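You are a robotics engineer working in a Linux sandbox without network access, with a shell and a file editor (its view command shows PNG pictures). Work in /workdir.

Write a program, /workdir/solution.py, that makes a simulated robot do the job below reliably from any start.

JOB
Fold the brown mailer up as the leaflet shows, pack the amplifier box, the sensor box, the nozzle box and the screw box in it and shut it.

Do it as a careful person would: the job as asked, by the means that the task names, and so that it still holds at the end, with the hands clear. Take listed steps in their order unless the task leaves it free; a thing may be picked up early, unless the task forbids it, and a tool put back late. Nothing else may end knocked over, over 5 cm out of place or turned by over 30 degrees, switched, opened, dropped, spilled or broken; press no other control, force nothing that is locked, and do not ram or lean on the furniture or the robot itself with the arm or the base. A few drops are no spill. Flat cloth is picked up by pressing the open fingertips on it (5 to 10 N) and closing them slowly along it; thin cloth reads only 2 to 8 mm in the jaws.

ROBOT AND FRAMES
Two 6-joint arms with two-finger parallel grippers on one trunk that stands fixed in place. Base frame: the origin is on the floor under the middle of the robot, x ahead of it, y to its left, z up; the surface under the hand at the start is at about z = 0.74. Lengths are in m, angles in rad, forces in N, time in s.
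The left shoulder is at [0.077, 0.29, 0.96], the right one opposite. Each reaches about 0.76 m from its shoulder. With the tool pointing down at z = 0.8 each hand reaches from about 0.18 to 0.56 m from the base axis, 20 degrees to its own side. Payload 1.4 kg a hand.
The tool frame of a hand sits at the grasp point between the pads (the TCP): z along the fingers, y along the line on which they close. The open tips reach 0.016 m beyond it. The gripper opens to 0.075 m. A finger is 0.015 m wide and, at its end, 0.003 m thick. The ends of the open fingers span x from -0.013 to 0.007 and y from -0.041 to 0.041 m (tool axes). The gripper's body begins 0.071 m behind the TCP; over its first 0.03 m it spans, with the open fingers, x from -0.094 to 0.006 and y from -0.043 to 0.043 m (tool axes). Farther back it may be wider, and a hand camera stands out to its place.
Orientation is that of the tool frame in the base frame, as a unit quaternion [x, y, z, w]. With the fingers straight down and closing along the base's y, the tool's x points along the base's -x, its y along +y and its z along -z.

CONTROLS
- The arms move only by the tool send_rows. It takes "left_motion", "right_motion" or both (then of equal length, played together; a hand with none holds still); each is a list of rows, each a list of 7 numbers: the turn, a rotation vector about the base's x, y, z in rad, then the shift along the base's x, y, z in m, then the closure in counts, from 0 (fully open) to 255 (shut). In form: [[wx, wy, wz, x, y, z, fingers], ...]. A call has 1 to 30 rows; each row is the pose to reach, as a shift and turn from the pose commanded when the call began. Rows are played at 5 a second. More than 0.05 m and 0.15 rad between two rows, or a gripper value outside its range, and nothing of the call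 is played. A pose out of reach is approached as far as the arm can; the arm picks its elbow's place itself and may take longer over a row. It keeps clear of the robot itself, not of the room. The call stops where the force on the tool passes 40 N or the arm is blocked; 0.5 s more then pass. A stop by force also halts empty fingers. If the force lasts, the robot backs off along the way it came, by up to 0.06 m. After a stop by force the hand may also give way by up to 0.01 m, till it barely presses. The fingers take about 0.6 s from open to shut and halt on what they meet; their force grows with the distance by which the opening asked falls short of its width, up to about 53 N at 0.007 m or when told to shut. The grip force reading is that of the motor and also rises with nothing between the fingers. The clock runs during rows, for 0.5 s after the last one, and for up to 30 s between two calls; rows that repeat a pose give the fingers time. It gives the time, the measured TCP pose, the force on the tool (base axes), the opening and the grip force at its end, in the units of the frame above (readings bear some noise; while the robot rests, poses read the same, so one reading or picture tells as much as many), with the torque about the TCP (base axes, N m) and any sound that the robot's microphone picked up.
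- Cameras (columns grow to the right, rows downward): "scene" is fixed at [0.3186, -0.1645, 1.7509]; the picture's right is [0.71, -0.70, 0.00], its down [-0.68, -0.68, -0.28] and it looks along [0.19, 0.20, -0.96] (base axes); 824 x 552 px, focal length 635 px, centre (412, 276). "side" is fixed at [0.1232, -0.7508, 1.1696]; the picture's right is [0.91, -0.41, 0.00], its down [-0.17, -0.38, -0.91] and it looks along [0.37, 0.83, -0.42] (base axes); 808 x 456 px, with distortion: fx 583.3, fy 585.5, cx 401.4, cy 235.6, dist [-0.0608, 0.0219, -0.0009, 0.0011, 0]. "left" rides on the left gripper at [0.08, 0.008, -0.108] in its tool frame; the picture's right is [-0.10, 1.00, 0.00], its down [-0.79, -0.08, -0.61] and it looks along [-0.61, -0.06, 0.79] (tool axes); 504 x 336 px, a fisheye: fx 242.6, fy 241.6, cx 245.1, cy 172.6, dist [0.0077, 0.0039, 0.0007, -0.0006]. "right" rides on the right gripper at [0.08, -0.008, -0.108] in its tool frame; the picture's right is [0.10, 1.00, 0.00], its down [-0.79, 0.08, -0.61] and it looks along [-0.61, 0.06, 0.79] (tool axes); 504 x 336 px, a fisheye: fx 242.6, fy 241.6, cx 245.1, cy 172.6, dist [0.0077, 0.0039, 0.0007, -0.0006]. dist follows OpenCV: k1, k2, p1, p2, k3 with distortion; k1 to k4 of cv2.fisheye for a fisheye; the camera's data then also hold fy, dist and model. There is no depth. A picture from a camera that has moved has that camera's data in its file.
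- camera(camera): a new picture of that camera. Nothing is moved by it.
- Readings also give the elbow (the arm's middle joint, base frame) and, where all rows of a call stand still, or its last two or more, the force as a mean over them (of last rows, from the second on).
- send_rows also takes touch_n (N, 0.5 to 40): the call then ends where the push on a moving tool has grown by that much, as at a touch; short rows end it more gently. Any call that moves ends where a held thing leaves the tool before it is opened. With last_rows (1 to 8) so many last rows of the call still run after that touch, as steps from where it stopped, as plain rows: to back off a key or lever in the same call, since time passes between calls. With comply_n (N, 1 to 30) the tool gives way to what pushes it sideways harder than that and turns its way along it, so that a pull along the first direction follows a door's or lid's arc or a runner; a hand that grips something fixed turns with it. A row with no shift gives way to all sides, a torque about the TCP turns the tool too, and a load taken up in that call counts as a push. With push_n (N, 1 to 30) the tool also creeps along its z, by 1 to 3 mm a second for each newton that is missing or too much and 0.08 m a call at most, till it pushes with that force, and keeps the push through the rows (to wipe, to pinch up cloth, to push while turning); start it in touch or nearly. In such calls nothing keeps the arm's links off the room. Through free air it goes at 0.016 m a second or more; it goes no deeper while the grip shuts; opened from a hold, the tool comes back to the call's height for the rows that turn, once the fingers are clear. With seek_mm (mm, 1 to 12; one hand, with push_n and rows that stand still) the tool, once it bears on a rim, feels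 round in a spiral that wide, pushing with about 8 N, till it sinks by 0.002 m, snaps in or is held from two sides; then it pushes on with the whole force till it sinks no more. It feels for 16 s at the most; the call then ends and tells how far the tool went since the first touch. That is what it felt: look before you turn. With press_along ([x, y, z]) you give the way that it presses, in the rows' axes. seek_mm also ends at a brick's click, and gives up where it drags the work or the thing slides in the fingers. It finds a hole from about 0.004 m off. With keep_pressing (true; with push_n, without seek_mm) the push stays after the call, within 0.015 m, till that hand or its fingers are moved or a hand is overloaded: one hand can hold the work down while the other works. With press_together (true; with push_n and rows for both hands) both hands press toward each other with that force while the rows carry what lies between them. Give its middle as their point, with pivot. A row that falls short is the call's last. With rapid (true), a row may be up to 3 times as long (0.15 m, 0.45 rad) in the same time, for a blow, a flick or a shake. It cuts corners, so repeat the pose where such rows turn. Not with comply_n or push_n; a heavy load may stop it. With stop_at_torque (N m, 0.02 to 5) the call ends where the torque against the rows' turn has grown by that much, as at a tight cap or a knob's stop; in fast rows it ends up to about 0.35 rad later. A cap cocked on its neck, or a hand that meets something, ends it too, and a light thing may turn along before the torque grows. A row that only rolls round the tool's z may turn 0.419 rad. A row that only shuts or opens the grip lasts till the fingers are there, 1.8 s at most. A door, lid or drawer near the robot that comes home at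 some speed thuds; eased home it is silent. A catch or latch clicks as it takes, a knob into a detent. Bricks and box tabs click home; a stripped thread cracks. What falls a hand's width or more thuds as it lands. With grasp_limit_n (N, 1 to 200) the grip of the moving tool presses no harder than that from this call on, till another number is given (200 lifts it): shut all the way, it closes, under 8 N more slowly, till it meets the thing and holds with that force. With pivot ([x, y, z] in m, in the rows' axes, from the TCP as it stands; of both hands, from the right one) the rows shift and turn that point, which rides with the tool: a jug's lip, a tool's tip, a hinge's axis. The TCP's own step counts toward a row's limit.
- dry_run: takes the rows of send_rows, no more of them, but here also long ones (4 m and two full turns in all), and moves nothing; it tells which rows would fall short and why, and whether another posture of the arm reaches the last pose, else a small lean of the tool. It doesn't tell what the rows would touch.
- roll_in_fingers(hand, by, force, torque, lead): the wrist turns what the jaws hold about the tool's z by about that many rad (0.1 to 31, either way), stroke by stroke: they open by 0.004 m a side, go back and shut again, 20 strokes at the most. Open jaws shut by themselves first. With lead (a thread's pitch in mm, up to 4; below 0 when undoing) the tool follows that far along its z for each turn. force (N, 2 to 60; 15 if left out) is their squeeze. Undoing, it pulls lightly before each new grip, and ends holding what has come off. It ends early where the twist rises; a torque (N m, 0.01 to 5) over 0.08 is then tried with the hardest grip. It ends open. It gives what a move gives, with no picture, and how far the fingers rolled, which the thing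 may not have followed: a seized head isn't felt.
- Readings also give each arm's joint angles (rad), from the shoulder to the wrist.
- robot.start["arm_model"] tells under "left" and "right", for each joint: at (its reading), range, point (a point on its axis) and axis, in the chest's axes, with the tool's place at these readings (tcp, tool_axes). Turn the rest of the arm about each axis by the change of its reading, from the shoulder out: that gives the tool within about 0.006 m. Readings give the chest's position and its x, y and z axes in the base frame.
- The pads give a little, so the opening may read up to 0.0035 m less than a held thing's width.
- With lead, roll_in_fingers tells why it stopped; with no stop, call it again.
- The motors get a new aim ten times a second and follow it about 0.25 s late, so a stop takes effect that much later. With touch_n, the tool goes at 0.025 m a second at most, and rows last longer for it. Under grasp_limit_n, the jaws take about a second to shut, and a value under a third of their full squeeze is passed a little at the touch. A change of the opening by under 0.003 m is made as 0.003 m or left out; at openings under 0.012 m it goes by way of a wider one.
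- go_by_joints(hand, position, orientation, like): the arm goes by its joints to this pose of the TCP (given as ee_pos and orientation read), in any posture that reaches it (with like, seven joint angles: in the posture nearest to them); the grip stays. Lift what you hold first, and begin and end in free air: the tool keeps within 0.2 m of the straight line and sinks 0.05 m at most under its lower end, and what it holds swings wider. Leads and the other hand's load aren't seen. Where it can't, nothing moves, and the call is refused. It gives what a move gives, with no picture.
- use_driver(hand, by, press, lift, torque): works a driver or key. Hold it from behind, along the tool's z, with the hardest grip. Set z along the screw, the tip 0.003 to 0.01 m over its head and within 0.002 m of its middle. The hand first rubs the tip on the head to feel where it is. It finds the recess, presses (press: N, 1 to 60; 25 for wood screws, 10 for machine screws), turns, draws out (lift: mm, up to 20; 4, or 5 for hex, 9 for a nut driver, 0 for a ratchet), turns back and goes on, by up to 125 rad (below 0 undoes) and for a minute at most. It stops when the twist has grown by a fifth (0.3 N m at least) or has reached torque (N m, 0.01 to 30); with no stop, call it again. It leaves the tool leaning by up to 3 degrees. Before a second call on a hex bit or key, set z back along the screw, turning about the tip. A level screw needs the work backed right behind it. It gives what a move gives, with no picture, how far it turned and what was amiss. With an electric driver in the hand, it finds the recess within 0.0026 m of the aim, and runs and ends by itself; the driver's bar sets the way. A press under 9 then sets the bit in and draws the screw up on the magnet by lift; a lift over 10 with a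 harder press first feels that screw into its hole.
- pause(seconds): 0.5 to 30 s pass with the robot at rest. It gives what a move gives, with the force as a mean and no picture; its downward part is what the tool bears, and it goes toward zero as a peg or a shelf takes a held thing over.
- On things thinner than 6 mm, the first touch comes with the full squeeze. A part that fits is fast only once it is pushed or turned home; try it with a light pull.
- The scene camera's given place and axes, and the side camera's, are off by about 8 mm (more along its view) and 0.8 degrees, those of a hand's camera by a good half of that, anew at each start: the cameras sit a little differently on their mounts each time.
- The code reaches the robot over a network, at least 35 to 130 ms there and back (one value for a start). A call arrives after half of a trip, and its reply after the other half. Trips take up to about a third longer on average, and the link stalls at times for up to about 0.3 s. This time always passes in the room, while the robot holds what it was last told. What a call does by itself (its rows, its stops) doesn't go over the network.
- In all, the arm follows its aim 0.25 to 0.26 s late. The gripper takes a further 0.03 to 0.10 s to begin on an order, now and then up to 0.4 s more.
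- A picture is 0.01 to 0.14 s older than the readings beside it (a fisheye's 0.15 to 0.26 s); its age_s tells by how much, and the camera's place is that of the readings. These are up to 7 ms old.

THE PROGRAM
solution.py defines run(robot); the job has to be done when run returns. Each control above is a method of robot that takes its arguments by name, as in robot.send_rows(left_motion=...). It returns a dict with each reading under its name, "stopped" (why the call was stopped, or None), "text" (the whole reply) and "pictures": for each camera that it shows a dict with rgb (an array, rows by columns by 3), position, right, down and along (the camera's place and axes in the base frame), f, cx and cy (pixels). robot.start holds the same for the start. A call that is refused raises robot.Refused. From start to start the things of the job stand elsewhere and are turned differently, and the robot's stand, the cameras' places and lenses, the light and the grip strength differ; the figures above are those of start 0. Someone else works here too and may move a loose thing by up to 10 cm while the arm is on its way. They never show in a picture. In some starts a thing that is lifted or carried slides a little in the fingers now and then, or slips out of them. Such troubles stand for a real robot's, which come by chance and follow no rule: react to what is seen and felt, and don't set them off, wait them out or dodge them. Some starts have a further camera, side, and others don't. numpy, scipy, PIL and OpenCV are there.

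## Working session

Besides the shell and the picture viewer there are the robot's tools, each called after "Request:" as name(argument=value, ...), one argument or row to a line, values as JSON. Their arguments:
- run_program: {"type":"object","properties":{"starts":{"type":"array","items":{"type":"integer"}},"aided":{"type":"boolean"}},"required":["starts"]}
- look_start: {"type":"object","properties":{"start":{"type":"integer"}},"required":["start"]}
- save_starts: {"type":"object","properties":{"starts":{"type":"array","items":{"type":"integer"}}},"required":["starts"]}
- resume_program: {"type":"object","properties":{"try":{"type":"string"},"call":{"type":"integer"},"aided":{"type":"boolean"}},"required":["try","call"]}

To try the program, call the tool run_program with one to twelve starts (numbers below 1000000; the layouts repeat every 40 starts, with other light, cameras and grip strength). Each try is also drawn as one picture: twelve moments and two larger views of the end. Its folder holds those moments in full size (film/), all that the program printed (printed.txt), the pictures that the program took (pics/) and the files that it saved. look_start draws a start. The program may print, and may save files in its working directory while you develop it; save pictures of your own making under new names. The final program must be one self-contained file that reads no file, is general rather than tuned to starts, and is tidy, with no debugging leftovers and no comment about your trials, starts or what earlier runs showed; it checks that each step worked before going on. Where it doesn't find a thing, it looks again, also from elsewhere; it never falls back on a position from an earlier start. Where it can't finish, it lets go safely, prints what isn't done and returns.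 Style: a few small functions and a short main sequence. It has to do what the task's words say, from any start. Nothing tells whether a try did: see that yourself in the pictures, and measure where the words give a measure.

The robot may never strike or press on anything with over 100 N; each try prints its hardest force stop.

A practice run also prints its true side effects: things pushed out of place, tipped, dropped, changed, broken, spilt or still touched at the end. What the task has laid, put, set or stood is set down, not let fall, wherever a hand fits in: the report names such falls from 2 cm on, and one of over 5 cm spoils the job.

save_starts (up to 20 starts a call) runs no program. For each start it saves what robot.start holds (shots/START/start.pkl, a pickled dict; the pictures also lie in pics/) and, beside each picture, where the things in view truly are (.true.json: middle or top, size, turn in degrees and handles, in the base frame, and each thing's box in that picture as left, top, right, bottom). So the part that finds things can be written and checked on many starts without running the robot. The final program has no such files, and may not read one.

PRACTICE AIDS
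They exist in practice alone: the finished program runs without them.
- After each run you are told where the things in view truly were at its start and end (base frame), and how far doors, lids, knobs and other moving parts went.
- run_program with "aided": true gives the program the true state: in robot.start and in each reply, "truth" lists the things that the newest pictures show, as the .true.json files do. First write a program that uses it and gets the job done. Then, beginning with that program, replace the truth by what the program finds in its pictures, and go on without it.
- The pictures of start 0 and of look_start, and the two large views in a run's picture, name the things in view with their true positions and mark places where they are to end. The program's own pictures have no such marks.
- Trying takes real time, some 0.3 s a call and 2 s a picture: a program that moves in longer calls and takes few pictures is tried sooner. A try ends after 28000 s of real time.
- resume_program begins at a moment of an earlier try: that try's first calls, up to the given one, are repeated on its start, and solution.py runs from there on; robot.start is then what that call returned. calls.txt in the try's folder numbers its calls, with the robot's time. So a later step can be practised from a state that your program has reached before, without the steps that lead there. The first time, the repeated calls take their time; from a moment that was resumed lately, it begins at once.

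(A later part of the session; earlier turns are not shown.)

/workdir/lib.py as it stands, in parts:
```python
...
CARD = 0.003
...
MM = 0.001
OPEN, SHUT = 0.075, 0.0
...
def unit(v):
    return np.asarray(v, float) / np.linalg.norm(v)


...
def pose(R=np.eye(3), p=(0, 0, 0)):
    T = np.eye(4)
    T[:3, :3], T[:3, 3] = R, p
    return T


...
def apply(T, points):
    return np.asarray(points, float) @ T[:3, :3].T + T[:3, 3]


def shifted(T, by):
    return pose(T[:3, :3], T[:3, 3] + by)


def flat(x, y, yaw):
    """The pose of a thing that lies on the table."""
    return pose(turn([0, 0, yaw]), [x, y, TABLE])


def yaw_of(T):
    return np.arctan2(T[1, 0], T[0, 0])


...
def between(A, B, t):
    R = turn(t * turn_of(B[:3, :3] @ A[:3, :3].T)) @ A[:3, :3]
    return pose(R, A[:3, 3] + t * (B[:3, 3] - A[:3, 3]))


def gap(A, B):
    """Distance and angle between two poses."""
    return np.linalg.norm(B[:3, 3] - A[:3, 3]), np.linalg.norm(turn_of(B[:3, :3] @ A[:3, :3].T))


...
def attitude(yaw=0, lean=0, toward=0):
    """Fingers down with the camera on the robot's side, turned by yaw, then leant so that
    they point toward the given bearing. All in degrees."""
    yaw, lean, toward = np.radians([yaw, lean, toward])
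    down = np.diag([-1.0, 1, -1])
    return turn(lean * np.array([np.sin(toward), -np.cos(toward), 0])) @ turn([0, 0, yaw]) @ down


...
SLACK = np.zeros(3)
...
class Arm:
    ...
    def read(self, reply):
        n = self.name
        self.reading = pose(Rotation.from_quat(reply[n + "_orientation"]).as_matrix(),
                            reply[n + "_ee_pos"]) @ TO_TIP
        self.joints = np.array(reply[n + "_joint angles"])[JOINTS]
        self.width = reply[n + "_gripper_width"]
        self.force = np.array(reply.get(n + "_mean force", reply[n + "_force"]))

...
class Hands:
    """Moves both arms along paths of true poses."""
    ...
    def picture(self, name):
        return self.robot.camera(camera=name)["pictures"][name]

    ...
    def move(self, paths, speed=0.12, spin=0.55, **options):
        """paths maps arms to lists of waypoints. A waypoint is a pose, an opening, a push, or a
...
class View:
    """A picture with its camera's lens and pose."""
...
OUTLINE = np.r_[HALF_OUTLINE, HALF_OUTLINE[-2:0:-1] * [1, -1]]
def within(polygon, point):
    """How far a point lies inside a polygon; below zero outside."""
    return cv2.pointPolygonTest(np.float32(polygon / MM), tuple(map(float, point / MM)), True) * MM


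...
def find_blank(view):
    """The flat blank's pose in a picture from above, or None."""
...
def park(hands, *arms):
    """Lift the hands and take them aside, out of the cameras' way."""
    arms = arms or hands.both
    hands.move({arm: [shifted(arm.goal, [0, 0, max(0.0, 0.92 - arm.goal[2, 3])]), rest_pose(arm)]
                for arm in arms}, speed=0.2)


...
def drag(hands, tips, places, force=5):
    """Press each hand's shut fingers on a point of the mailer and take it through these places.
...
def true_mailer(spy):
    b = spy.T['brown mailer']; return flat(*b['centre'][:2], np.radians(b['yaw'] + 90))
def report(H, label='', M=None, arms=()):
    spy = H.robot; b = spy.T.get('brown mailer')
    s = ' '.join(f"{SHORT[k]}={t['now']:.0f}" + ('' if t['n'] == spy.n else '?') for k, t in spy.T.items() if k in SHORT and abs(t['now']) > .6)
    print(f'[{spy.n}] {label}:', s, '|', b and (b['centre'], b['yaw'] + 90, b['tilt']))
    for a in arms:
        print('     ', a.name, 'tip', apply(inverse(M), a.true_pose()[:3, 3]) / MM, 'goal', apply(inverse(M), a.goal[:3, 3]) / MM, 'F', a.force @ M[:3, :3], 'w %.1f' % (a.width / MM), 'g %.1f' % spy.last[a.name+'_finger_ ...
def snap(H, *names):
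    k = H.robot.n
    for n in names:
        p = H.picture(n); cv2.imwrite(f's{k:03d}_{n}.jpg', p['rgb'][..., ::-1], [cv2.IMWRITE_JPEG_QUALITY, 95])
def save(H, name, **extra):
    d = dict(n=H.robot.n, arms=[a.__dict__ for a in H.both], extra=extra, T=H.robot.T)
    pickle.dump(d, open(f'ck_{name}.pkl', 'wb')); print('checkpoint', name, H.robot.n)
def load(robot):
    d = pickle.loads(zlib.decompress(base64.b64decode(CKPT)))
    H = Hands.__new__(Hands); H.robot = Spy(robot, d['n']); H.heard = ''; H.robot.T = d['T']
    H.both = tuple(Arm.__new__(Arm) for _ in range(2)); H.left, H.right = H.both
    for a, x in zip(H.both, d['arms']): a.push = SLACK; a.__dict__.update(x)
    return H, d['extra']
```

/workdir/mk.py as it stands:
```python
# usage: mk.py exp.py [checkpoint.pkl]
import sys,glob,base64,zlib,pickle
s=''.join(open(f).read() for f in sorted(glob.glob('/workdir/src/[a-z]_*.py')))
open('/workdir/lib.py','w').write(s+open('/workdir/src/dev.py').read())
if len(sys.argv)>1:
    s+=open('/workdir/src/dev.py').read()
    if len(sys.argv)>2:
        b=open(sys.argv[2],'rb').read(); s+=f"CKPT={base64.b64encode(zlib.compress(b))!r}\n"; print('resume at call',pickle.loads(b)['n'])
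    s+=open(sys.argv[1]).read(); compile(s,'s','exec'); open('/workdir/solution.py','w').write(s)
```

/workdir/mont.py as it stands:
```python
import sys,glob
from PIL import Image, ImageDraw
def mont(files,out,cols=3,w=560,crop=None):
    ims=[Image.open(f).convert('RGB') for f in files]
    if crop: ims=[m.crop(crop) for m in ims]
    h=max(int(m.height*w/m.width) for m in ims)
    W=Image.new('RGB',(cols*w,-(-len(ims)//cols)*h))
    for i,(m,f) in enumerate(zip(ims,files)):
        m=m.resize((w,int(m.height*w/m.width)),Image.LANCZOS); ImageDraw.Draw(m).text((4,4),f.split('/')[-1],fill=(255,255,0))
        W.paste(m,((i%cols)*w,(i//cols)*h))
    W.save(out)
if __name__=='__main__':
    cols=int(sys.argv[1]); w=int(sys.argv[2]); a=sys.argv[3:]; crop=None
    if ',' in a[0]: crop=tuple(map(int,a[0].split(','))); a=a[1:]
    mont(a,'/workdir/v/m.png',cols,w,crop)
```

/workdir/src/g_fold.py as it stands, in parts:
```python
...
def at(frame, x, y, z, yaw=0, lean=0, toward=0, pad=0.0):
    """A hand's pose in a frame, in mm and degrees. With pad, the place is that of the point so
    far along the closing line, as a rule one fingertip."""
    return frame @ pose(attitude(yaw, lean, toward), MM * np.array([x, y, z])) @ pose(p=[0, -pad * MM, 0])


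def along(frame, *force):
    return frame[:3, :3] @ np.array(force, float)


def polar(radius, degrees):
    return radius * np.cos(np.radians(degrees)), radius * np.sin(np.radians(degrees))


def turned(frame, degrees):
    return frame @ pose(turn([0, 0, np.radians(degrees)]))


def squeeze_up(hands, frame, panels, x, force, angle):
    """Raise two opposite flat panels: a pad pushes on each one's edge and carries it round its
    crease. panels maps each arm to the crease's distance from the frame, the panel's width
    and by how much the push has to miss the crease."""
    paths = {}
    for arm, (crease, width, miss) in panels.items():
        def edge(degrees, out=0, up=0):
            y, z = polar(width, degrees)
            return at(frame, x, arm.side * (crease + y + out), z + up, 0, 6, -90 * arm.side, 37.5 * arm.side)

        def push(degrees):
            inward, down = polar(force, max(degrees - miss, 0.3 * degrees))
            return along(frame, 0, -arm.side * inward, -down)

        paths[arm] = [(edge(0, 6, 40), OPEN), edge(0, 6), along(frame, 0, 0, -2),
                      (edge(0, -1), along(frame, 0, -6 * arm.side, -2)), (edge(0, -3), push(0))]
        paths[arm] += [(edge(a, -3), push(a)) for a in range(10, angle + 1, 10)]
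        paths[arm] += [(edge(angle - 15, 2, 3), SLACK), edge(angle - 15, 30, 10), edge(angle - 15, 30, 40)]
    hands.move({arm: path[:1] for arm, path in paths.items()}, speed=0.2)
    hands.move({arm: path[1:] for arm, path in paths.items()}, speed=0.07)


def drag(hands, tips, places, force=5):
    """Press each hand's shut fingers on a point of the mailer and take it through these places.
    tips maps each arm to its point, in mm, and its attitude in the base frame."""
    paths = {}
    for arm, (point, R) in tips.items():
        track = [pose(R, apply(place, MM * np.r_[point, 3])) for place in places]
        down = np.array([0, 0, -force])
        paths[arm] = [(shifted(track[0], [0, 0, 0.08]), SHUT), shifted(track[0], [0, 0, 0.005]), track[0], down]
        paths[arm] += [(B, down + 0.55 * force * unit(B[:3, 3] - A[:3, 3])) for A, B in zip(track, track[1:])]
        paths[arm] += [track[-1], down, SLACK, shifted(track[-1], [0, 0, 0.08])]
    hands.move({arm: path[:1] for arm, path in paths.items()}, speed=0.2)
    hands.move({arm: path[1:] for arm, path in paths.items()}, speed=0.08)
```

```bash
cd /workdir; cat > exp.py <<'E'
def run(robot):
    H,X=load(robot); L,R=H.both; M=X['M']; cam=X['cam']
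    def look():
        H.picture('left'); H.picture('right'); return true_mailer(H.robot)
    for name,pt,att,N in (('ear diag',(-83,118),(-20,25,-40),5),('ear diag',(-83,118),(-20,25,-40),9),('ear abouty',(-83,118),(-40,25,-40),5),('ear aboutx',(-83,118),(20,25,-70),5),('outer abouty',(-20,135),(-40,25,-40),5),('outer vert',(-20,135),(-70,8,-70),5)):
        out=[]
        for d in (-30,30):
            M=look(); G=flat(.39,0.01,yaw_of(M)+np.radians(d)); p=np.array(pt)
            drag(H,{L:(p,attitude(*att)),R:(-p,attitude(-att[0],att[1],-att[2]))},[between(M,G,t) for t in np.linspace(0,1,5)],N)
            E=look(); out+=[np.degrees(yaw_of(E)-yaw_of(M)),*((E[:2,3]-G[:2,3])/MM)]
        print(name,N,np.array(out))
E
python3 mk.py exp.py runs/007_start8/ck_cal.pkl
```

```text
resume at call 45
```

Request:
resume_program(
  try="007_start8",
  call=45,
  aided=true,
)

```text
start 8: the program ran to its end; ended at 97 s after 72 calls; force stops 4, the hardest at 43 N; side effects: none; picture: runs/032_start8/film.png
truly, at the start (base frame, m): brown mailer middle [0.401, 0.007, 0.741], turned -88.0 degrees; amplifier box middle [0.462, 0.265, 0.749], turned 133.0 degrees; brown mailer inside top [0.405, 0.007, 0.743], turned -88.0 degrees; sensor box middle [0.324, 0.325, 0.749], turned 123.0 degrees; nozzle box middle [0.532, -0.334, 0.749], turned -128.0 degrees; screw box middle [0.513, -0.239, 0.749], turned -66.0 degrees; brown mailer left front ear middle [0.315, 0.118, 0.741], turned to -0.0 degrees (shut 90.0, open 0.0); brown mailer left wall top middle [0.396, 0.162, 0.741], turned to 0.0 degrees (shut 90.0, open 0.0); brown mailer left inner wall middle [0.395, 0.194, 0.741], turned to 0.0 degrees (shut 90.0, open 0.0); brown mailer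 left outer wall middle [0.397, 0.13, 0.741], turned to -0.0 degrees (shut 90.0, open 0.0); brown mailer front wall middle [0.318, 0.005, 0.741], turned to 0.0 degrees (shut 90.0, open 0.0); brown mailer left back ear middle [0.479, 0.123, 0.741], turned to 0.0 degrees (shut 90.0, open 0.0); brown mailer back wall middle [0.484, 0.01, 0.741], turned to -0.0 degrees (shut 90.0, open 0.0); blue t-shirt middle [0.478, -0.602, 0.73], its own corners (two of the hem, then the upper outer ends) [[0.555, -0.418, 0.722], [0.627, -0.493, 0.722], [0.454, -0.602, 0.733], [0.508, -0.618, 0.729]], the middle of its top edge [0.684, -0.715, 0.732], 29% lying open; brown mailer right front ear middle [0.322, -0.109, 0.741], turned to -0.0 degrees (shut 90.0, open 0.0); brown mailer left lid wing middle [0.562, 0.115, 0.741], turned to 0.0 degrees (shut 90.0, open 0.0)
truly, at the end (base frame, m): brown mailer middle [0.408, 0.026, 0.742], turned -42.0 degrees; amplifier box middle [0.427, 0.297, 0.749], turned 117.0 degrees; brown mailer inside top [0.411, 0.029, 0.743], turned -42.0 degrees; sensor box middle [0.324, 0.325, 0.749], turned 123.0 degrees; nozzle box middle [0.532, -0.334, 0.749], turned -128.0 degrees; screw box middle [0.513, -0.239, 0.749], turned -66.0 degrees; brown mailer right outer wall middle [0.499, -0.056, 0.742], turned to -0.0 degrees (shut 90.0, open 0.0); brown mailer right wall top middle [0.523, -0.078, 0.742], turned to 1.1 degrees (shut 90.0, open 0.0); brown mailer right inner wall middle [0.546, -0.099, 0.742], turned to -0.0 degrees (shut 90.0, open 0.0); brown mailer left front ear middle [0.269, 0.042, 0.742], turned to 0.0 degrees (shut 90.0, open 0.0); brown mailer right back ear middle [0.547, 0.01, 0.742], turned to 0.1 degrees (shut 90.0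, open 0.0); brown mailer left outer wall middle [0.317, 0.108, 0.742], turned to 0.0 degrees (shut 90.0, open 0.0); brown mailer left wall top middle [0.293, 0.13, 0.742], turned to 0.5 degrees (shut 90.0, open 0.0); brown mailer right front ear middle [0.437, -0.111, 0.742], turned to 0.2 degrees (shut 90.0, open 0.0); brown mailer left inner wall middle [0.27, 0.151, 0.742], turned to 0.0 degrees (shut 90.0, open 0.0); brown mailer front wall middle [0.352, -0.035, 0.742], turned to 0.0 degrees (shut 90.0, open 0.0)
truly, parts that move: brown mailer left front ear turns from 90 (shut) to 0 (open) degrees: -0 at the start, -0.1 to -0 on the way, 0 at the end; brown mailer left wall top turns from 90 (shut) to 0 (open) degrees: 0 at the start, 0 to 0.5 on the way, 0.5 at the end; brown mailer left inner wall turns from 90 (shut) to 0 (open) degrees: 0 at the start, 0 to 0 on the way, 0 at the end; brown mailer left outer wall turns from 90 (shut) to 0 (open) degrees: -0 at the start, -0 to -0 on the way, 0 at the end; brown mailer front wall turns from 90 (shut) to 0 (open) degrees: 0 at the start, -0.1 to 0 on the way, 0 at the end; brown mailer left back ear turns from 90 (shut) to 0 (open) degrees: 0 at the start, 0 to 0.1 on the way, 0.1 at the end; brown mailer back wall turns from 90 (shut) to 0 (open) degrees: -0 at the start, -0 to 0.1 on the way, 0 at the end; brown mailer right front ear turns from 90 (shut) to 0 (open) degrees: -0 at the start, -0 to 0.2 on the way, 0.2 at the end
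measured one
  TXT 61 ['stopped in row 6 (right hand): the force on the tool passed its limit at 43 N (the readings are from after the stop); the commanded pose is now the measured one']
  TXT 67 ["left hand out of reach, approached as far as the arm can: row 11 (row 11: the arm would meet the robot's body; short by 0.02 m and 0.035 rad)"]
ear diag 9 [ 3. 25.  9.  5. 24. 10.]
  STOP 73 send_rows stopped in row 5 (right hand): the force on the tool passed its limit at 40 N (the readings are from after the stop); the commanded pose is now the measured one
  TXT 73 ['stopped in row 5 (right hand): the force on the tool passed its limit at 40 N (the readings are from after the stop); the commanded pose is now the measured one']
  TXT 79 ["left hand out of reach, approached as far as the arm can: row 13 (row 13: the arm would meet the robot's body; short by 0.013 m and 0.0 rad)"]
ear abouty 5 [ 3. 42. 15. 10. 32. 18.]
  TXT 84 ["left hand out of reach, approached as far as the arm can: row 3 (row 3: the arm would meet the robot's body; short by 0.01 m and 0.122 rad)"]
  STOP 85 send_rows stopped in row 10 (right hand): the force on the tool passed its limit at 40 N (the readings are from after the stop); the commanded pose is now the measured one
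  TXT 85 ['stopped in row 10 (right hand): the force on the tool passed its limit at 40 N (the readings are from after the stop); the commanded pose is now the measured one']
  TXT 91 ["left hand out of reach, approached as far as the arm can: row 11 (row 11: the arm would meet the robot's body; short by 0.01 m and 0.0 rad)"]
ear aboutx 5 [ 0. 39. 27.  4. 35. 27.]
  STOP 97 send_rows stopped in row 6 (right hand): the force on the tool passed its limit at 40 N (the readings are from after the stop); the commanded pose is now the measured one
  TXT 97 ['stopped in row 6 (right hand): the force on the tool passed its limit at 40 N (the readings are from after the stop); the commanded pose is now the measured one']
  TXT 103 ["left hand out of reach, approached as far as the arm can: row 15 (row 15: the arm would meet the robot's body; short by 0.015 m and 0.0 rad)"]
outer abouty 5 [ 4. 49.  8.  9. 35. 16.]
  STOP 109 send_rows stopped in row 7 (right hand): the arm was blocked (hand on something outside); the commanded pose is now the measured one
  TXT 109 ['stopped in row 7 (right hand): the arm was blocked (hand on something outside); the commanded pose is now the measured one']
outer vert 5 [ 0. 35. 16. 16. 18. 16.]
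```

```bash
cd /workdir
python3 - <<'E'
s=open('/workdir/src/g_fold.py').read()
s=s.replace('''def squeeze_up(''','''def above(T, height):
    return shifted(T, [0, 0, height * MM])


def landing(T):
    """The last centimetre of a way down, in steps short enough for a soft touch."""
    return [above(T, height) for height in (14, 11, 8, 5, 2.5, 0)]


def squeeze_up(''')
s=s.replace("(edge(0, 6, 40), OPEN), edge(0, 6), along","(edge(0, 6, 40), OPEN), *landing(edge(0, 6)), along")
s=s[:s.index('def drag(')]+'''def drag(hands, points, places, force=5):
    """Press each hand's shut fingers on a point of the mailer and take it through these places."""
    paths = {}
    for arm, point in points.items():
        R = attitude(-90 * arm.side, 20, -90 * arm.side)
        track = [pose(R, apply(place, np.r_[point, CARD + MM])) for place in places]
        down = np.array([0, 0, -force])
        paths[arm] = [(above(track[0], 70), SHUT), *landing(track[0]), down]
        paths[arm] += [(B, down + 0.55 * force * unit(B[:3, 3] - A[:3, 3])) for A, B in zip(track, track[1:])]
        paths[arm] += [track[-1], down, SLACK, above(track[-1], 70)]
    hands.move({arm: path[:1] for arm, path in paths.items()}, speed=0.2)
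    hands.move({arm: path[1:] for arm, path in paths.items()}, speed=0.08)


def stroke(hands, mailer, goal, force=5):
    """Drag the flat blank toward a goal, turning it by 60 degrees at most."""
    share = min(1, np.radians(60) / (gap(mailer, goal)[1] + 1e-9))
    places = [between(mailer, goal, t) for t in np.linspace(0, share, 7)]
    points = {}
    for arm in hands.both:
        outward = arm.side * places[3][1, :2]
        points[arm] = next(r * outward for r in np.arange(0.15, 0, -0.005) if within(OUTLINE, r * outward) > 0.012)
    drag(hands, points, places, force)
'''
open('/workdir/src/g_fold.py','w').write(s)
E
cat > exp.py <<'E'
def run(robot):
    H,X=load(robot); L,R=H.both; M=X['M']; cam=X['cam']
    G=flat(.43,.06,-np.pi/2)
    for i in range(4):
        stroke(H,M,G)
        park(H); v=View(H.picture('scene'),cam); M=find_blank(v); report(H,'turned'); print(M[:2,3]/MM,np.degrees(yaw_of(M)))
        if gap(M,G)[1]<.1: break
    save(H,'A',M=M,cam=cam)
    W=turned(M,90)
    squeeze_up(H,W,{L:(54,57.7,15),R:(217,53,13)},-25,16,70)
    park(H); snap(H,'scene','side'); report(H,'lifted')
E
python3 mk.py exp.py runs/007_start8/ck_cal.pkl
```

```text
resume at call 45
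```

Request:
resume_program(
  try="007_start8",
  call=45,
  aided=true,
)

```text
start 8: the program ran to its end; ended at 113 s after 23 calls; force stops 0; side effects: none; picture: runs/033_start8/film.png
truly, at the start (base frame, m): brown mailer middle [0.401, 0.007, 0.741], turned -88.0 degrees; amplifier box middle [0.462, 0.265, 0.749], turned 133.0 degrees; brown mailer inside top [0.405, 0.007, 0.743], turned -88.0 degrees; sensor box middle [0.324, 0.325, 0.749], turned 123.0 degrees; nozzle box middle [0.532, -0.334, 0.749], turned -128.0 degrees; screw box middle [0.513, -0.239, 0.749], turned -66.0 degrees; brown mailer left front ear middle [0.315, 0.118, 0.741], turned to -0.0 degrees (shut 90.0, open 0.0); brown mailer left wall top middle [0.396, 0.162, 0.741], turned to 0.0 degrees (shut 90.0, open 0.0); brown mailer left inner wall middle [0.395, 0.194, 0.741], turned to 0.0 degrees (shut 90.0, open 0.0); brown mailer left outer wall middle [0.397, 0.13, 0.741], turned to -0.0 degrees (shut 90.0, open 0.0); brown mailer front wall middle [0.318, 0.005, 0.741], turned to 0.0 degrees (shut 90.0, open 0.0); brown mailer left back ear middle [0.479, 0.123, 0.741], turned to 0.0 degrees (shut 90.0, open 0.0); brown mailer back wall middle [0.484, 0.01, 0.741], turned to -0.0 degrees (shut 90.0, open 0.0); blue t-shirt middle [0.478, -0.602, 0.73], its own corners (two of the hem, then the upper outer ends) [[0.555, -0.418, 0.722], [0.627, -0.493, 0.722], [0.454, -0.602, 0.733], [0.508, -0.618, 0.729]], the middle of its top edge [0.684, -0.715, 0.732], 29% lying open; brown mailer right front ear middle [0.322, -0.109, 0.741], turned to -0.0 degrees (shut 90.0, open 0.0); brown mailer left lid wing middle [0.562, 0.115, 0.741], turned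 to 0.0 degrees (shut 90.0, open 0.0)
truly, at the end (base frame, m): brown mailer middle [0.407, 0.098, 0.742], turned -172.0 degrees; amplifier box middle [0.47, 0.273, 0.749], turned 148.0 degrees; brown mailer inside top [0.407, 0.094, 0.743], turned -172.0 degrees; sensor box middle [0.324, 0.325, 0.749], turned 123.0 degrees; nozzle box middle [0.532, -0.334, 0.749], turned -128.0 degrees; screw box middle [0.513, -0.239, 0.749], turned -66.0 degrees; brown mailer right front ear middle [0.283, 0.164, 0.742], turned to 0.2 degrees (shut 90.0, open 0.0); brown mailer front wall middle [0.396, 0.18, 0.742], turned to 0.7 degrees (shut 90.0, open 0.0); blue t-shirt middle [0.478, -0.602, 0.73], its own corners (two of the hem, then the upper outer ends) [[0.555, -0.418, 0.722], [0.627, -0.493, 0.722], [0.454, -0.602, 0.733], [0.508, -0.618, 0.729]], the middle of its top edge [0.684, -0.715, 0.732], 29% lying open; brown mailer left front ear middle [0.509, 0.193, 0.742], turned to 0.1 degrees (shut 90.0, open 0.0); brown mailer right outer wall middle [0.285, 0.082, 0.742], turned to 0.0 degrees (shut 90.0, open 0.0); brown mailer tuck flap middle [0.439, -0.142, 0.742], turned to 0.2 degrees (shut 90.0, open 0.0); brown mailer right wall top middle [0.253, 0.077, 0.742], turned to -0.1 degrees (shut 90.0, open 0.0); brown mailer right inner wall middle [0.222, 0.073, 0.742], turned to -0.1 degrees (shut 90.0, open 0.0); brown mailer right lid wing middle [0.326, -0.08, 0.742], turned to 0.1 degrees (shut 90.0, open 0.0); spare lead coupler middle [0.238, 0.848, 0.807], turned 0.0 degrees
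truly, parts that move: brown mailer left front ear turns from 90 (shut) to 0 (open) degrees: -0 at the start, -0 to 0.1 on the way, 0.1 at the end; brown mailer left wall top turns from 90 (shut) to 0 (open) degrees: 0 at the start, 0 to 0.3 on the way, 0.3 at the end; brown mailer left inner wall turns from 90 (shut) to 0 (open) degrees: 0 at the start, 0 to 0.2 on the way, 0.2 at the end; brown mailer left outer wall turns from 90 (shut) to 0 (open) degrees: -0 at the start, -0 to -0 on the way, 0 at the end; brown mailer front wall turns from 90 (shut) to 0 (open) degrees: 0 at the start, 0 to 0.7 on the way, 0.7 at the end; brown mailer left back ear turns from 90 (shut) to 0 (open) degrees: 0 at the start, 0 to 0.1 on the way, 0.1 at the end; brown mailer back wall turns from 90 (shut) to 0 (open) degrees: -0 at the start, -0 to 0.1 on the way, 0.1 at the end; brown mailer right front ear turns from 90 (shut) to 0 (open) degrees: -0 at the start, -0 to 0.2 on the way, 0.2 at the end
[50] turned:  | ([0.407, 0.034, 0.742], -31.0, 0)
[403.7  36.9] -29.848241654161754
[55] turned:  | ([0.409, 0.06, 0.742], -70.0, 0)
[405.4  63. ] -68.60638747590947
[59] turned:  | ([0.406, 0.059, 0.742], -77.0, 0)
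[402.4  62.3] -75.53502546166676
[63] turned:  | ([0.411, 0.058, 0.742], -81.0, 0)
[407.   60.5] -79.9603668411
checkpoint A 63
[68] lifted: F=1 | ([0.407, 0.098, 0.742], -82.0, 0)
```

```bash
cd /workdir; ls runs/033_start8/film; python3 mont.py 3 520 $(ls runs/033_start8/film/* | tail -6)
```

```text
00_35s.png
01_40s.png
02_52s.png
03_52s.png
04_64s.png
05_70s.png
06_80s.png
07_85s.png
08_95s.png
09_99s.png
10_113s.png
11_113s.png
```

```bash
cd /workdir; cat >> src/dev.py <<'E'
def trace(H, M, cuts, cams=(), minlen=4):
    """Split the next long moves at these waypoint numbers and report."""
    def move(paths, **k):
        n = max(map(len, paths.values()))
        if n < minlen: return Hands.move(H, paths, **k)
        cs = [0] + [c for c in cuts if c < n] + [n]
        for a, b in zip(cs, cs[1:]):
            r = Hands.move(H, {arm: p[a:b] or [arm.goal] for arm, p in paths.items()}, **k)
            if cams: snap(H, *cams)
            report(H, 'wp%d' % b, M, list(paths))
            if r: return r
    H.move = move
def untrace(H): H.__dict__.pop('move', None)
E
cat > exp.py <<'E'
def run(robot):
    H,X=load(robot); L,R=H.both; M=X['M']; cam=X['cam']
    W=turned(M,90); trace(H,W,[7,8,9,10,11,12,14],('left',))
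    squeeze_up(H,W,{L:(54,57.7,15),R:(217,53,13)},-25,16,70)
E
python3 mk.py exp.py runs/033_start8/ck_A.pkl
```

```text
resume at call 63
```

Request:
resume_program(
  try="033_start8",
  call=63,
  aided=true,
)

```text
start 8: the program ran to its end; ended at 114 s after 17 calls; force stops 0; side effects: none; picture: runs/034_start8/film.png
truly, at the start (base frame, m): brown mailer middle [0.401, 0.007, 0.741], turned -88.0 degrees; amplifier box middle [0.462, 0.265, 0.749], turned 133.0 degrees; brown mailer inside top [0.405, 0.007, 0.743], turned -88.0 degrees; sensor box middle [0.324, 0.325, 0.749], turned 123.0 degrees; nozzle box middle [0.532, -0.334, 0.749], turned -128.0 degrees; screw box middle [0.513, -0.239, 0.749], turned -66.0 degrees; brown mailer left front ear middle [0.315, 0.118, 0.741], turned to -0.0 degrees (shut 90.0, open 0.0); brown mailer left wall top middle [0.396, 0.162, 0.741], turned to 0.0 degrees (shut 90.0, open 0.0); brown mailer left inner wall middle [0.395, 0.194, 0.741], turned to 0.0 degrees (shut 90.0, open 0.0); brown mailer left outer wall middle [0.397, 0.13, 0.741], turned to -0.0 degrees (shut 90.0, open 0.0); brown mailer front wall middle [0.318, 0.005, 0.741], turned to 0.0 degrees (shut 90.0, open 0.0); brown mailer left back ear middle [0.479, 0.123, 0.741], turned to 0.0 degrees (shut 90.0, open 0.0); brown mailer back wall middle [0.484, 0.01, 0.741], turned to -0.0 degrees (shut 90.0, open 0.0); blue t-shirt middle [0.478, -0.602, 0.73], its own corners (two of the hem, then the upper outer ends) [[0.555, -0.418, 0.722], [0.627, -0.493, 0.722], [0.454, -0.602, 0.733], [0.508, -0.618, 0.729]], the middle of its top edge [0.684, -0.715, 0.732], 29% lying open; brown mailer right front ear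 middle [0.322, -0.109, 0.741], turned to -0.0 degrees (shut 90.0, open 0.0); brown mailer left lid wing middle [0.562, 0.115, 0.741], turned to 0.0 degrees (shut 90.0, open 0.0)
truly, at the end (base frame, m): brown mailer middle [0.405, 0.066, 0.742], turned -171.0 degrees; amplifier box middle [0.47, 0.273, 0.749], turned 148.0 degrees; brown mailer inside top [0.405, 0.062, 0.743], turned -171.0 degrees; sensor box middle [0.324, 0.325, 0.749], turned 123.0 degrees; nozzle box middle [0.532, -0.334, 0.749], turned -128.0 degrees; screw box middle [0.513, -0.239, 0.749], turned -66.0 degrees; brown mailer tuck flap middle [0.443, -0.173, 0.743], turned to 1.0 degrees (shut 90.0, open 0.0); brown mailer front wall middle [0.392, 0.148, 0.742], turned to 0.2 degrees (shut 90.0, open 0.0); brown mailer lid middle [0.431, -0.096, 0.742], turned to 0.4 degrees (shut 90.0, open 0.0); brown mailer right front ear middle [0.28, 0.129, 0.742], turned to 0.4 degrees (shut 90.0, open 0.0); brown mailer right lid wing middle [0.329, -0.113, 0.742], turned to 0.1 degrees (shut 90.0, open 0.0); brown mailer right outer wall middle [0.284, 0.047, 0.742], turned to 0.0 degrees (shut 90.0, open 0.0); brown mailer left front ear middle [0.504, 0.165, 0.742], turned to 0.2 degrees (shut 90.0, open 0.0); brown mailer left lid wing middle [0.533, -0.081, 0.742], turned to 0.1 degrees (shut 90.0, open 0.0); brown mailer right wall top middle [0.252, 0.042, 0.742], turned to -0.2 degrees (shut 90.0, open 0.0); brown mailer back wall middle [0.418, -0.016, 0.742], turned to -0.1 degrees (shut 90.0, open 0.0)
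truly, parts that move: brown mailer left front ear turns from 90 (shut) to 0 (open) degrees: -0 at the start, -0 to 0.2 on the way, 0.2 at the end; brown mailer left wall top turns from 90 (shut) to 0 (open) degrees: 0 at the start, 0 to 0.3 on the way, 0.3 at the end; brown mailer left inner wall turns from 90 (shut) to 0 (open) degrees: 0 at the start, 0 to 0.2 on the way, 0.2 at the end; brown mailer left outer wall turns from 90 (shut) to 0 (open) degrees: -0 at the start, -0 to -0 on the way, 0 at the end; brown mailer front wall turns from 90 (shut) to 0 (open) degrees: 0 at the start, 0 to 5.1 on the way, 0.2 at the end; brown mailer left back ear turns from 90 (shut) to 0 (open) degrees: 0 at the start, 0 to 0.1 on the way, 0.1 at the end; brown mailer back wall turns from 90 (shut) to 0 (open) degrees: -0 at the start, -0.1 to 9.4 on the way, -0.1 at the end; brown mailer right front ear turns from 90 (shut) to 0 (open) degrees: -0 at the start, -0 to 0.4 on the way, 0.4 at the end
[66] wp7:  | ([0.411, 0.058, 0.742], -81.0, 0)
      left tip [-29.1  81.6   0.3] goal [-25.   80.4   3.9] F [ 2.4 -1.9  1.9] w 74.5 g 0.1 rot 0.6
      right tip [ -27.7 -239.7    0.3] goal [ -25.  -238.7    3.9] F [-0.3 -1.8  3.9] w 75.0 g 0.2 rot 0.5
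[68] wp8:  | ([0.412, 0.053, 0.742], -81.0, 0)
      left tip [-25.4  67.1   1.8] goal [-25.   73.4   3.9] F [-6.   9.   1.5] w 75.0 g 2.5 rot 1.6
      right tip [ -28.2 -233.     0.6] goal [ -25.  -231.7    3.9] F [-1.2 -7.   1.2] w 75.0 g 0.0 rot 0.6
[70] wp9:  | ([0.415, 0.056, 0.744], -81.0, 0)
      left tip [-21.4  65.9   5.8] goal [-25.   71.4   3.9] F [ 1.6 13.  -1.1] w 75.0 g 2.7 rot 1.1
      right tip [ -25.2 -226.5    2.4] goal [ -25.  -229.7    3.9] F [ -4.6 -15.7   0.8] w 75.2 g 0.1 rot 0.7
[72] wp10:  | ([0.414, 0.056, 0.749], -81.0, 1)
      left tip [-21.8  66.3  11.8] goal [-25.   70.5  13.9] F [ 0.3 15.1 -4.4] w 75.0 g 2.4 rot 0.6
      right tip [ -27.8 -226.8    6.4] goal [ -25.  -228.9   13.1] F [  0.3 -15.2  -3.6] w 75.2 g 0.2 rot 1.0
[74] wp11:  | ([0.412, 0.058, 0.757], -81.0, 1)
      left tip [-22.7  68.8  19.7] goal [-25.   67.9  23.7] F [ 0.4 16.1 -3.9] w 75.0 g 2.9 rot 0.4
      right tip [ -28.3 -224.7   14.3] goal [ -25.  -226.5   22. ] F [ -1.2 -16.2  -3.5] w 75.2 g 0.4 rot 1.0
[76] wp12: F=3 B=7 lid=6 flap=1 | ([0.412, 0.059, 0.748], -81.0, 7)
      left tip [-23.5  67.9  24.8] goal [-25.   63.7  32.8] F [-0.1 15.4 -3. ] w 75.0 g 2.8 rot 1.2
      right tip [ -26.9 -222.7   18.2] goal [ -25.  -222.6   30.4] F [  5.5 -13.3  -2.9] w 75.0 g 0.2 rot 0.8
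[78] wp14: F=5 B=9 lid=7 flap=3 | ([0.41, 0.059, 0.751], -81.0, 10)
      left tip [-25.6  67.   31.3] goal [-25.   50.8  48.1] F [-4.9 18.8 -0. ] w 75.0 g 2.5 rot 4.2
      right tip [ -29.  -222.    20.9] goal [ -25.  -210.8   44.5] F [  1.8 -14.4  -0.9] w 75.0 g 0.5 rot 3.0
[80] wp19: flap=1 | ([0.405, 0.066, 0.742], -81.0, 0)
      left tip [-24.9  80.3  89.6] goal [-25.   79.8  91.2] F [-0.4 -0.2 -1.8] w 74.5 g 0.0 rot 0.5
      right tip [ -24.8 -239.9   85.1] goal [ -25.  -240.1   87.3] F [ 5.7  1.5 -2.1] w 75.0 g 0.0 rot 0.4
```

```bash
cd /workdir
cat > exp.py <<'E'
def run(robot):
    H,X=load(robot); L,R=H.both; M=X['M']; cam=X['cam']
    G=flat(.41,.03,-np.pi/3)
    trace(H,np.eye(4),[7,9,11,13],())
    stroke(H,M,G)
E
python3 mk.py exp.py runs/007_start8/ck_cal.pkl
```

```text
resume at call 45
```

Request:
resume_program(
  try="007_start8",
  call=45,
  aided=true,
)

```text
start 8: the program ran to its end; ended at 49 s after 6 calls; force stops 0; side effects: none; picture: runs/035_start8/film.png
truly, at the start (base frame, m): brown mailer middle [0.401, 0.007, 0.741], turned -88.0 degrees; amplifier box middle [0.462, 0.265, 0.749], turned 133.0 degrees; brown mailer inside top [0.405, 0.007, 0.743], turned -88.0 degrees; sensor box middle [0.324, 0.325, 0.749], turned 123.0 degrees; nozzle box middle [0.532, -0.334, 0.749], turned -128.0 degrees; screw box middle [0.513, -0.239, 0.749], turned -66.0 degrees; brown mailer left front ear middle [0.315, 0.118, 0.741], turned to -0.0 degrees (shut 90.0, open 0.0); brown mailer left wall top middle [0.396, 0.162, 0.741], turned to 0.0 degrees (shut 90.0, open 0.0); brown mailer left inner wall middle [0.395, 0.194, 0.741], turned to 0.0 degrees (shut 90.0, open 0.0); brown mailer left outer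 wall middle [0.397, 0.13, 0.741], turned to -0.0 degrees (shut 90.0, open 0.0); brown mailer front wall middle [0.318, 0.005, 0.741], turned to 0.0 degrees (shut 90.0, open 0.0); brown mailer left back ear middle [0.479, 0.123, 0.741], turned to 0.0 degrees (shut 90.0, open 0.0); brown mailer back wall middle [0.484, 0.01, 0.741], turned to -0.0 degrees (shut 90.0, open 0.0); blue t-shirt middle [0.478, -0.602, 0.73], its own corners (two of the hem, then the upper outer ends) [[0.555, -0.418, 0.722], [0.627, -0.493, 0.722], [0.454, -0.602, 0.733], [0.508, -0.618, 0.729]], the middle of its top edge [0.684, -0.715, 0.732], 29% lying open; brown mailer right front ear middle [0.322, -0.109, 0.741], turned to -0.0 degrees (shut 90.0, open 0.0); brown mailer left lid wing middle [0.562, 0.115, 0.741], turned to 0.0 degrees (shut 90.0, open 0.0)
truly, at the end (base frame, m): brown mailer middle [0.401, 0.024, 0.742], turned -119.0 degrees; amplifier box middle [0.465, 0.268, 0.749], turned 138.0 degrees; brown mailer inside top [0.405, 0.022, 0.743], turned -119.0 degrees; sensor box middle [0.324, 0.325, 0.749], turned 123.0 degrees; nozzle box middle [0.532, -0.334, 0.749], turned -128.0 degrees; screw box middle [0.513, -0.239, 0.749], turned -66.0 degrees; brown mailer left outer wall middle [0.461, 0.131, 0.742], turned to -0.0 degrees (shut 90.0, open 0.0); brown mailer right outer wall middle [0.342, -0.083, 0.742], turned to 0.0 degrees (shut 90.0, open 0.0); brown mailer left wall top middle [0.477, 0.159, 0.742], turned to 0.1 degrees (shut 90.0, open 0.0); brown mailer right wall top middle [0.326, -0.111, 0.742], turned to 0.0 degrees (shut 90.0, open 0.0); brown mailer left back ear middle [0.528, 0.083, 0.742], turned to 0.1 degrees (shut 90.0, open 0.0);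 brown mailer right back ear middle [0.417, -0.115, 0.742], turned to 0.1 degrees (shut 90.0, open 0.0); brown mailer left inner wall middle [0.493, 0.187, 0.742], turned to 0.0 degrees (shut 90.0, open 0.0); brown mailer left front ear middle [0.386, 0.163, 0.742], turned to 0.1 degrees (shut 90.0, open 0.0); brown mailer right front ear middle [0.275, -0.036, 0.742], turned to 0.1 degrees (shut 90.0, open 0.0); brown mailer right inner wall middle [0.31, -0.139, 0.742], turned to 0.0 degrees (shut 90.0, open 0.0)
truly, parts that move: brown mailer left front ear turns from 90 (shut) to 0 (open) degrees: -0 at the start, -0 to 0.1 on the way, 0.1 at the end; brown mailer left wall top turns from 90 (shut) to 0 (open) degrees: 0 at the start, 0 to 0.1 on the way, 0.1 at the end; brown mailer left inner wall turns from 90 (shut) to 0 (open) degrees: 0 at the start, 0 to 0 on the way, 0 at the end; brown mailer left outer wall turns from 90 (shut) to 0 (open) degrees: -0 at the start, -0 to -0 on the way, -0 at the end; brown mailer front wall turns from 90 (shut) to 0 (open) degrees: 0 at the start, 0 to 0 on the way, 0 at the end; brown mailer left back ear turns from 90 (shut) to 0 (open) degrees: 0 at the start, 0 to 0.1 on the way, 0.1 at the end; brown mailer back wall turns from 90 (shut) to 0 (open) degrees: -0 at the start, -0 to -0 on the way, 0 at the end; brown mailer right front ear turns from 90 (shut) to 0 (open) degrees: -0 at the start, -0 to 0.1 on the way, 0.1 at the end
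[47] wp7:  | ([0.401, 0.007, 0.741], 2.0, 0)
      left tip [346.6  93.2 741.1] goal [349.9  91.8 744. ] F [ 1.3 -1.   7. ] w 0.0 g 39.6 rot 0.7
      right tip [441.3 -74.5 740.7] goal [444.9 -72.7 744. ] F [-1.7 -0.5  6.8] w 0.0 g 39.3 rot 0.7
[48] wp9:  | ([0.401, 0.01, 0.741], -9.0, 0)
      left tip [386.  112.3 741.3] goal [384.9 109.6 744. ] F [-6.3  0.8  4.4] w 0.0 g 39.4 rot 0.4
      right tip [412.8 -79.4 741.4] goal [417.9 -77.5 744. ] F [7.8 1.6 2.1] w 0.0 g 39.7 rot 1.2
[49] wp11:  | ([0.4, 0.016, 0.741], -20.0, 0)
      left tip [424.5 118.7 740.2] goal [421.9 116.2 744. ] F [-10.2   2.5   5.3] w 0.0 g 39.5 rot 0.6
      right tip [385.2 -72.8 742.4] goal [388.9 -71.  744. ] F [7.3 0.2 3.5] w 0.0 g 39.4 rot 0.5
[50] wp13:  | ([0.401, 0.024, 0.741], -29.0, 0)
      left tip [461.6 112.2 740.1] goal [457.  111.4 744. ] F [-10.5   3.7   4.7] w 0.0 g 39.7 rot 1.0
      right tip [357.9 -54.7 742.2] goal [362.  -53.1 744. ] F [ 4.4 -0.4  3.8] w 0.0 g 39.3 rot 1.0
[51] wp17:  | ([0.401, 0.024, 0.742], -29.0, 0)
      left tip [456.7 112.9 811.9] goal [457.  111.4 814. ] F [ 5.6 -1.8 -3.4] w 0.0 g 39.3 rot 0.3
      right tip [362.4 -53.2 812.8] goal [362.  -53.1 814. ] F [-1.  -0.2 -2.7] w 0.0 g 39.3 rot 0.3
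```

```bash
cd /workdir; python3 - <<'E'
s=open('/workdir/src/g_fold.py').read()
s=s[:s.index('def stroke(')]+'''SPOTS = MM * np.array([(u, side * v) for u, v in ((-83, 115), (83, 115), (0, 135), (0, 180), (175, 105), (240, 50))
                       for side in (1, -1)])


def stroke(hands, mailer, goal, near, force=7):
    """Drag the flat blank toward a goal, turning it by 50 degrees at most. The fingers hold best
    on small panels far from the middle."""
    share = min(1, np.radians(50) / (gap(mailer, goal)[1] + 1e-9))
    places = [between(mailer, goal, t) for t in np.linspace(0, share, 7)]
    tracks = np.array([apply(place, np.c_[SPOTS, np.zeros(len(SPOTS))]) for place in places])
    beyond = np.maximum(0, near - tracks[..., 0].min(0)) + np.maximum(0, tracks[..., 0].max(0) - 0.56)
    points = {arm: SPOTS[np.argmax((arm.side * tracks[..., 1]).min(0) - 10 * beyond)] for arm in hands.both}
    print([p / MM for p in points.values()])
    drag(hands, points, places, force)
'''
open('/workdir/src/g_fold.py','w').write(s)
E
cat > exp.py <<'E'
def run(robot):
    H,X=load(robot); L,R=H.both; M=X['M']; cam=X['cam']
    G=flat(.43,.06,-np.pi/2)
    for i in range(4):
        stroke(H,M,G,.30)
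        park(H); v=View(H.picture('scene'),cam); M=find_blank(v); report(H,'turned'); print(M[:2,3]/MM,np.degrees(yaw_of(M)))
        if gap(M,G)[1]<.1: break
    save(H,'A',M=M,cam=cam)
E
python3 mk.py exp.py runs/007_start8/ck_cal.pkl
```

```text
resume at call 45
```

Request:
resume_program(
  try="007_start8",
  call=45,
  aided=true,
)

```text
start 8: the program ran to its end; ended at 100 s after 18 calls; force stops 0; side effects: none; picture: runs/036_start8/film.png
truly, at the start (base frame, m): brown mailer middle [0.401, 0.007, 0.741], turned -88.0 degrees; amplifier box middle [0.462, 0.265, 0.749], turned 133.0 degrees; brown mailer inside top [0.405, 0.007, 0.743], turned -88.0 degrees; sensor box middle [0.324, 0.325, 0.749], turned 123.0 degrees; nozzle box middle [0.532, -0.334, 0.749], turned -128.0 degrees; screw box middle [0.513, -0.239, 0.749], turned -66.0 degrees; brown mailer left front ear middle [0.315, 0.118, 0.741], turned to -0.0 degrees (shut 90.0, open 0.0); brown mailer left wall top middle [0.396, 0.162, 0.741], turned to 0.0 degrees (shut 90.0, open 0.0); brown mailer left inner wall middle [0.395, 0.194, 0.741], turned to 0.0 degrees (shut 90.0, open 0.0); brown mailer left outer wall middle [0.397, 0.13, 0.741], turned to -0.0 degrees (shut 90.0, open 0.0); brown mailer front wall middle [0.318, 0.005, 0.741], turned to 0.0 degrees (shut 90.0, open 0.0); brown mailer left back ear middle [0.479, 0.123, 0.741], turned to 0.0 degrees (shut 90.0, open 0.0); brown mailer back wall middle [0.484, 0.01, 0.741], turned to -0.0 degrees (shut 90.0, open 0.0); blue t-shirt middle [0.478, -0.602, 0.73], its own corners (two of the hem, then the upper outer ends) [[0.555, -0.418, 0.722], [0.627, -0.493, 0.722], [0.454, -0.602, 0.733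], [0.508, -0.618, 0.729]], the middle of its top edge [0.684, -0.715, 0.732], 29% lying open; brown mailer right front ear middle [0.322, -0.109, 0.741], turned to -0.0 degrees (shut 90.0, open 0.0); brown mailer left lid wing middle [0.562, 0.115, 0.741], turned to 0.0 degrees (shut 90.0, open 0.0)
truly, at the end (base frame, m): brown mailer middle [0.432, 0.058, 0.742], turned 179.0 degrees; amplifier box middle [0.468, 0.269, 0.749], turned 144.0 degrees; brown mailer inside top [0.432, 0.054, 0.743], turned 179.0 degrees; sensor box middle [0.324, 0.325, 0.749], turned 123.0 degrees; nozzle box middle [0.532, -0.334, 0.749], turned -128.0 degrees; screw box middle [0.513, -0.239, 0.749], turned -66.0 degrees; brown mailer right front ear middle [0.319, 0.141, 0.742], turned to 0.1 degrees (shut 90.0, open 0.0); blue t-shirt middle [0.478, -0.602, 0.73], its own corners (two of the hem, then the upper outer ends) [[0.555, -0.418, 0.722], [0.627, -0.493, 0.722], [0.454, -0.602, 0.733], [0.508, -0.618, 0.729]], the middle of its top edge [0.684, -0.715, 0.732], 29% lying open; brown mailer tuck flap middle [0.428, -0.184, 0.742], turned to -0.0 degrees (shut 90.0, open 0.0); brown mailer right lid wing middle [0.326, -0.105, 0.742], turned to 0.1 degrees (shut 90.0, open 0.0); brown mailer front wall middle [0.433, 0.141, 0.742], turned to -0.0 degrees (shut 90.0, open 0.0); brown mailer right inner wall middle [0.245, 0.061, 0.742], turned to 0.0 degrees (shut 90.0, open 0.0); brown mailer right wall top middle [0.277, 0.06, 0.742], turned to 0.0 degrees (shut 90.0, open 0.0); spare lead coupler middle [0.238, 0.848, 0.807], turned 0.0 degrees; brown mailer right outer wall middle [0.309, 0.06, 0.742], turned to 0.0 degrees (shut 90.0, open 0.0); brown mailer lid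 middle [0.429, -0.107, 0.742], turned to 0.0 degrees (shut 90.0, open 0.0)
truly, parts that move: brown mailer left front ear turns from 90 (shut) to 0 (open) degrees: -0 at the start, -0 to -0 on the way, -0 at the end; brown mailer left wall top turns from 90 (shut) to 0 (open) degrees: 0 at the start, -0.1 to 0 on the way, -0.1 at the end; brown mailer left inner wall turns from 90 (shut) to 0 (open) degrees: 0 at the start, 0 to 0.2 on the way, 0.2 at the end; brown mailer left outer wall turns from 90 (shut) to 0 (open) degrees: -0 at the start, -0 to -0 on the way, 0 at the end; brown mailer front wall turns from 90 (shut) to 0 (open) degrees: 0 at the start, 0 to 0.1 on the way, -0 at the end; brown mailer left back ear turns from 90 (shut) to 0 (open) degrees: 0 at the start, 0 to 0.1 on the way, 0.1 at the end; brown mailer back wall turns from 90 (shut) to 0 (open) degrees: -0 at the start, -0 to -0 on the way, 0 at the end; brown mailer right front ear turns from 90 (shut) to 0 (open) degrees: -0 at the start, -0 to 0.1 on the way, 0.1 at the end
[array([  0., 180.]), array([  83., -115.])]
[50] turned:  | ([0.385, 0.029, 0.742], -26.0, 0)
[381.1  31.5] -25.048234791314098
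[array([-83., 115.]), array([ 175., -105.])]
[55] turned:  | ([0.398, 0.051, 0.741], -62.0, 0)
[393.8  53.7] -61.49396124792916
[array([-83., 115.]), array([240., -50.])]
[59] turned:  | ([0.414, 0.059, 0.742], -84.0, 0)
[410.   61.9] -83.49265522447004
[array([-83., 115.]), array([240., -50.])]
[63] turned:  | ([0.432, 0.058, 0.742], 269.0, 0)
[428.   61.1] -89.9515781319093
checkpoint A 63
```

```bash
cd /workdir
python3 - <<'E'
s=open('/workdir/src/g_fold.py').read()
a=s.index('def squeeze_up('); b=s.index('def drag(')
s=s[:a]+'''def edge_lift(frame, arm, x, crease, width, squeeze, resistance, angle, lean=12, opening=45):
    """The path on which a pad bears on a flat panel's edge and carries it round its crease."""
    def edge(degrees, out=0, up=0):
        y, z = polar(width - 3, degrees)
        return at(frame, x, arm.side * (crease + y + out), z + up, 0, lean, -90 * arm.side, opening / 2 * arm.side)

    def push(degrees):
        lift = resistance * min(1, 0.3 + degrees / 15) * (degrees > 0)
        inward, down = np.add(polar(squeeze, degrees), polar(lift, degrees - 90))
        return along(frame, 0, -arm.side * inward, -down)

    path = [(edge(0, 9, 40), opening * MM), *landing(edge(0, 9)), along(frame, 0, 0, -2),
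            (edge(0, 2), along(frame, 0, -squeeze / 2 * arm.side, -2)), (edge(0), push(0) + [0, 0, -1])]
    path += [(edge(a), push(a)) for a in np.linspace(0, angle, 7)[1:]]
    return path + [(edge(angle - 10, 5, 3), SLACK), edge(angle - 10, 30, 10), edge(angle - 10, 30, 40)]


def run_paths(hands, paths, speed=0.07):
    """Go to the paths' beginnings briskly and follow them with care."""
    return (hands.move({arm: path[:1] for arm, path in paths.items()}, speed=0.2)
            or hands.move({arm: path[1:] for arm, path in paths.items()}, speed=speed))


def press_path(T, push):
    return [(above(T, 70), SHUT), *landing(T), push]


'''+s[b:]
open('/workdir/src/g_fold.py','w').write(s)
E
cat > exp.py <<'E'
def run(robot):
    H,X=load(robot); L,R=H.both; M=X['M']; cam=X['cam']
    for C in (11,14,17):
        W=turned(M,90)
        run_paths(H,{R:press_path(at(W,-25,-22,4,90,25,90),along(W,0,3,-22))})
        report(H,'held',W,[R])
        p=edge_lift(W,L,-25,54,57.7,C,6,60,20,35)
        run_paths(H,{L:p[:10]}); report(H,'squeezed',W,[L])
        H.move({L:p[10:-3]},speed=.07); snap(H,'left'); report(H,'up %d'%C,W,[L,R])
        H.move({L:p[-3:],R:[SLACK]},speed=.07)
        park(H); v=View(H.picture('scene'),cam); M=find_blank(v); report(H,'after')
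        if H.robot.T['front wall']['now']>8: break
E
python3 mk.py exp.py runs/036_start8/ck_A.pkl
```

```text
resume at call 63
```

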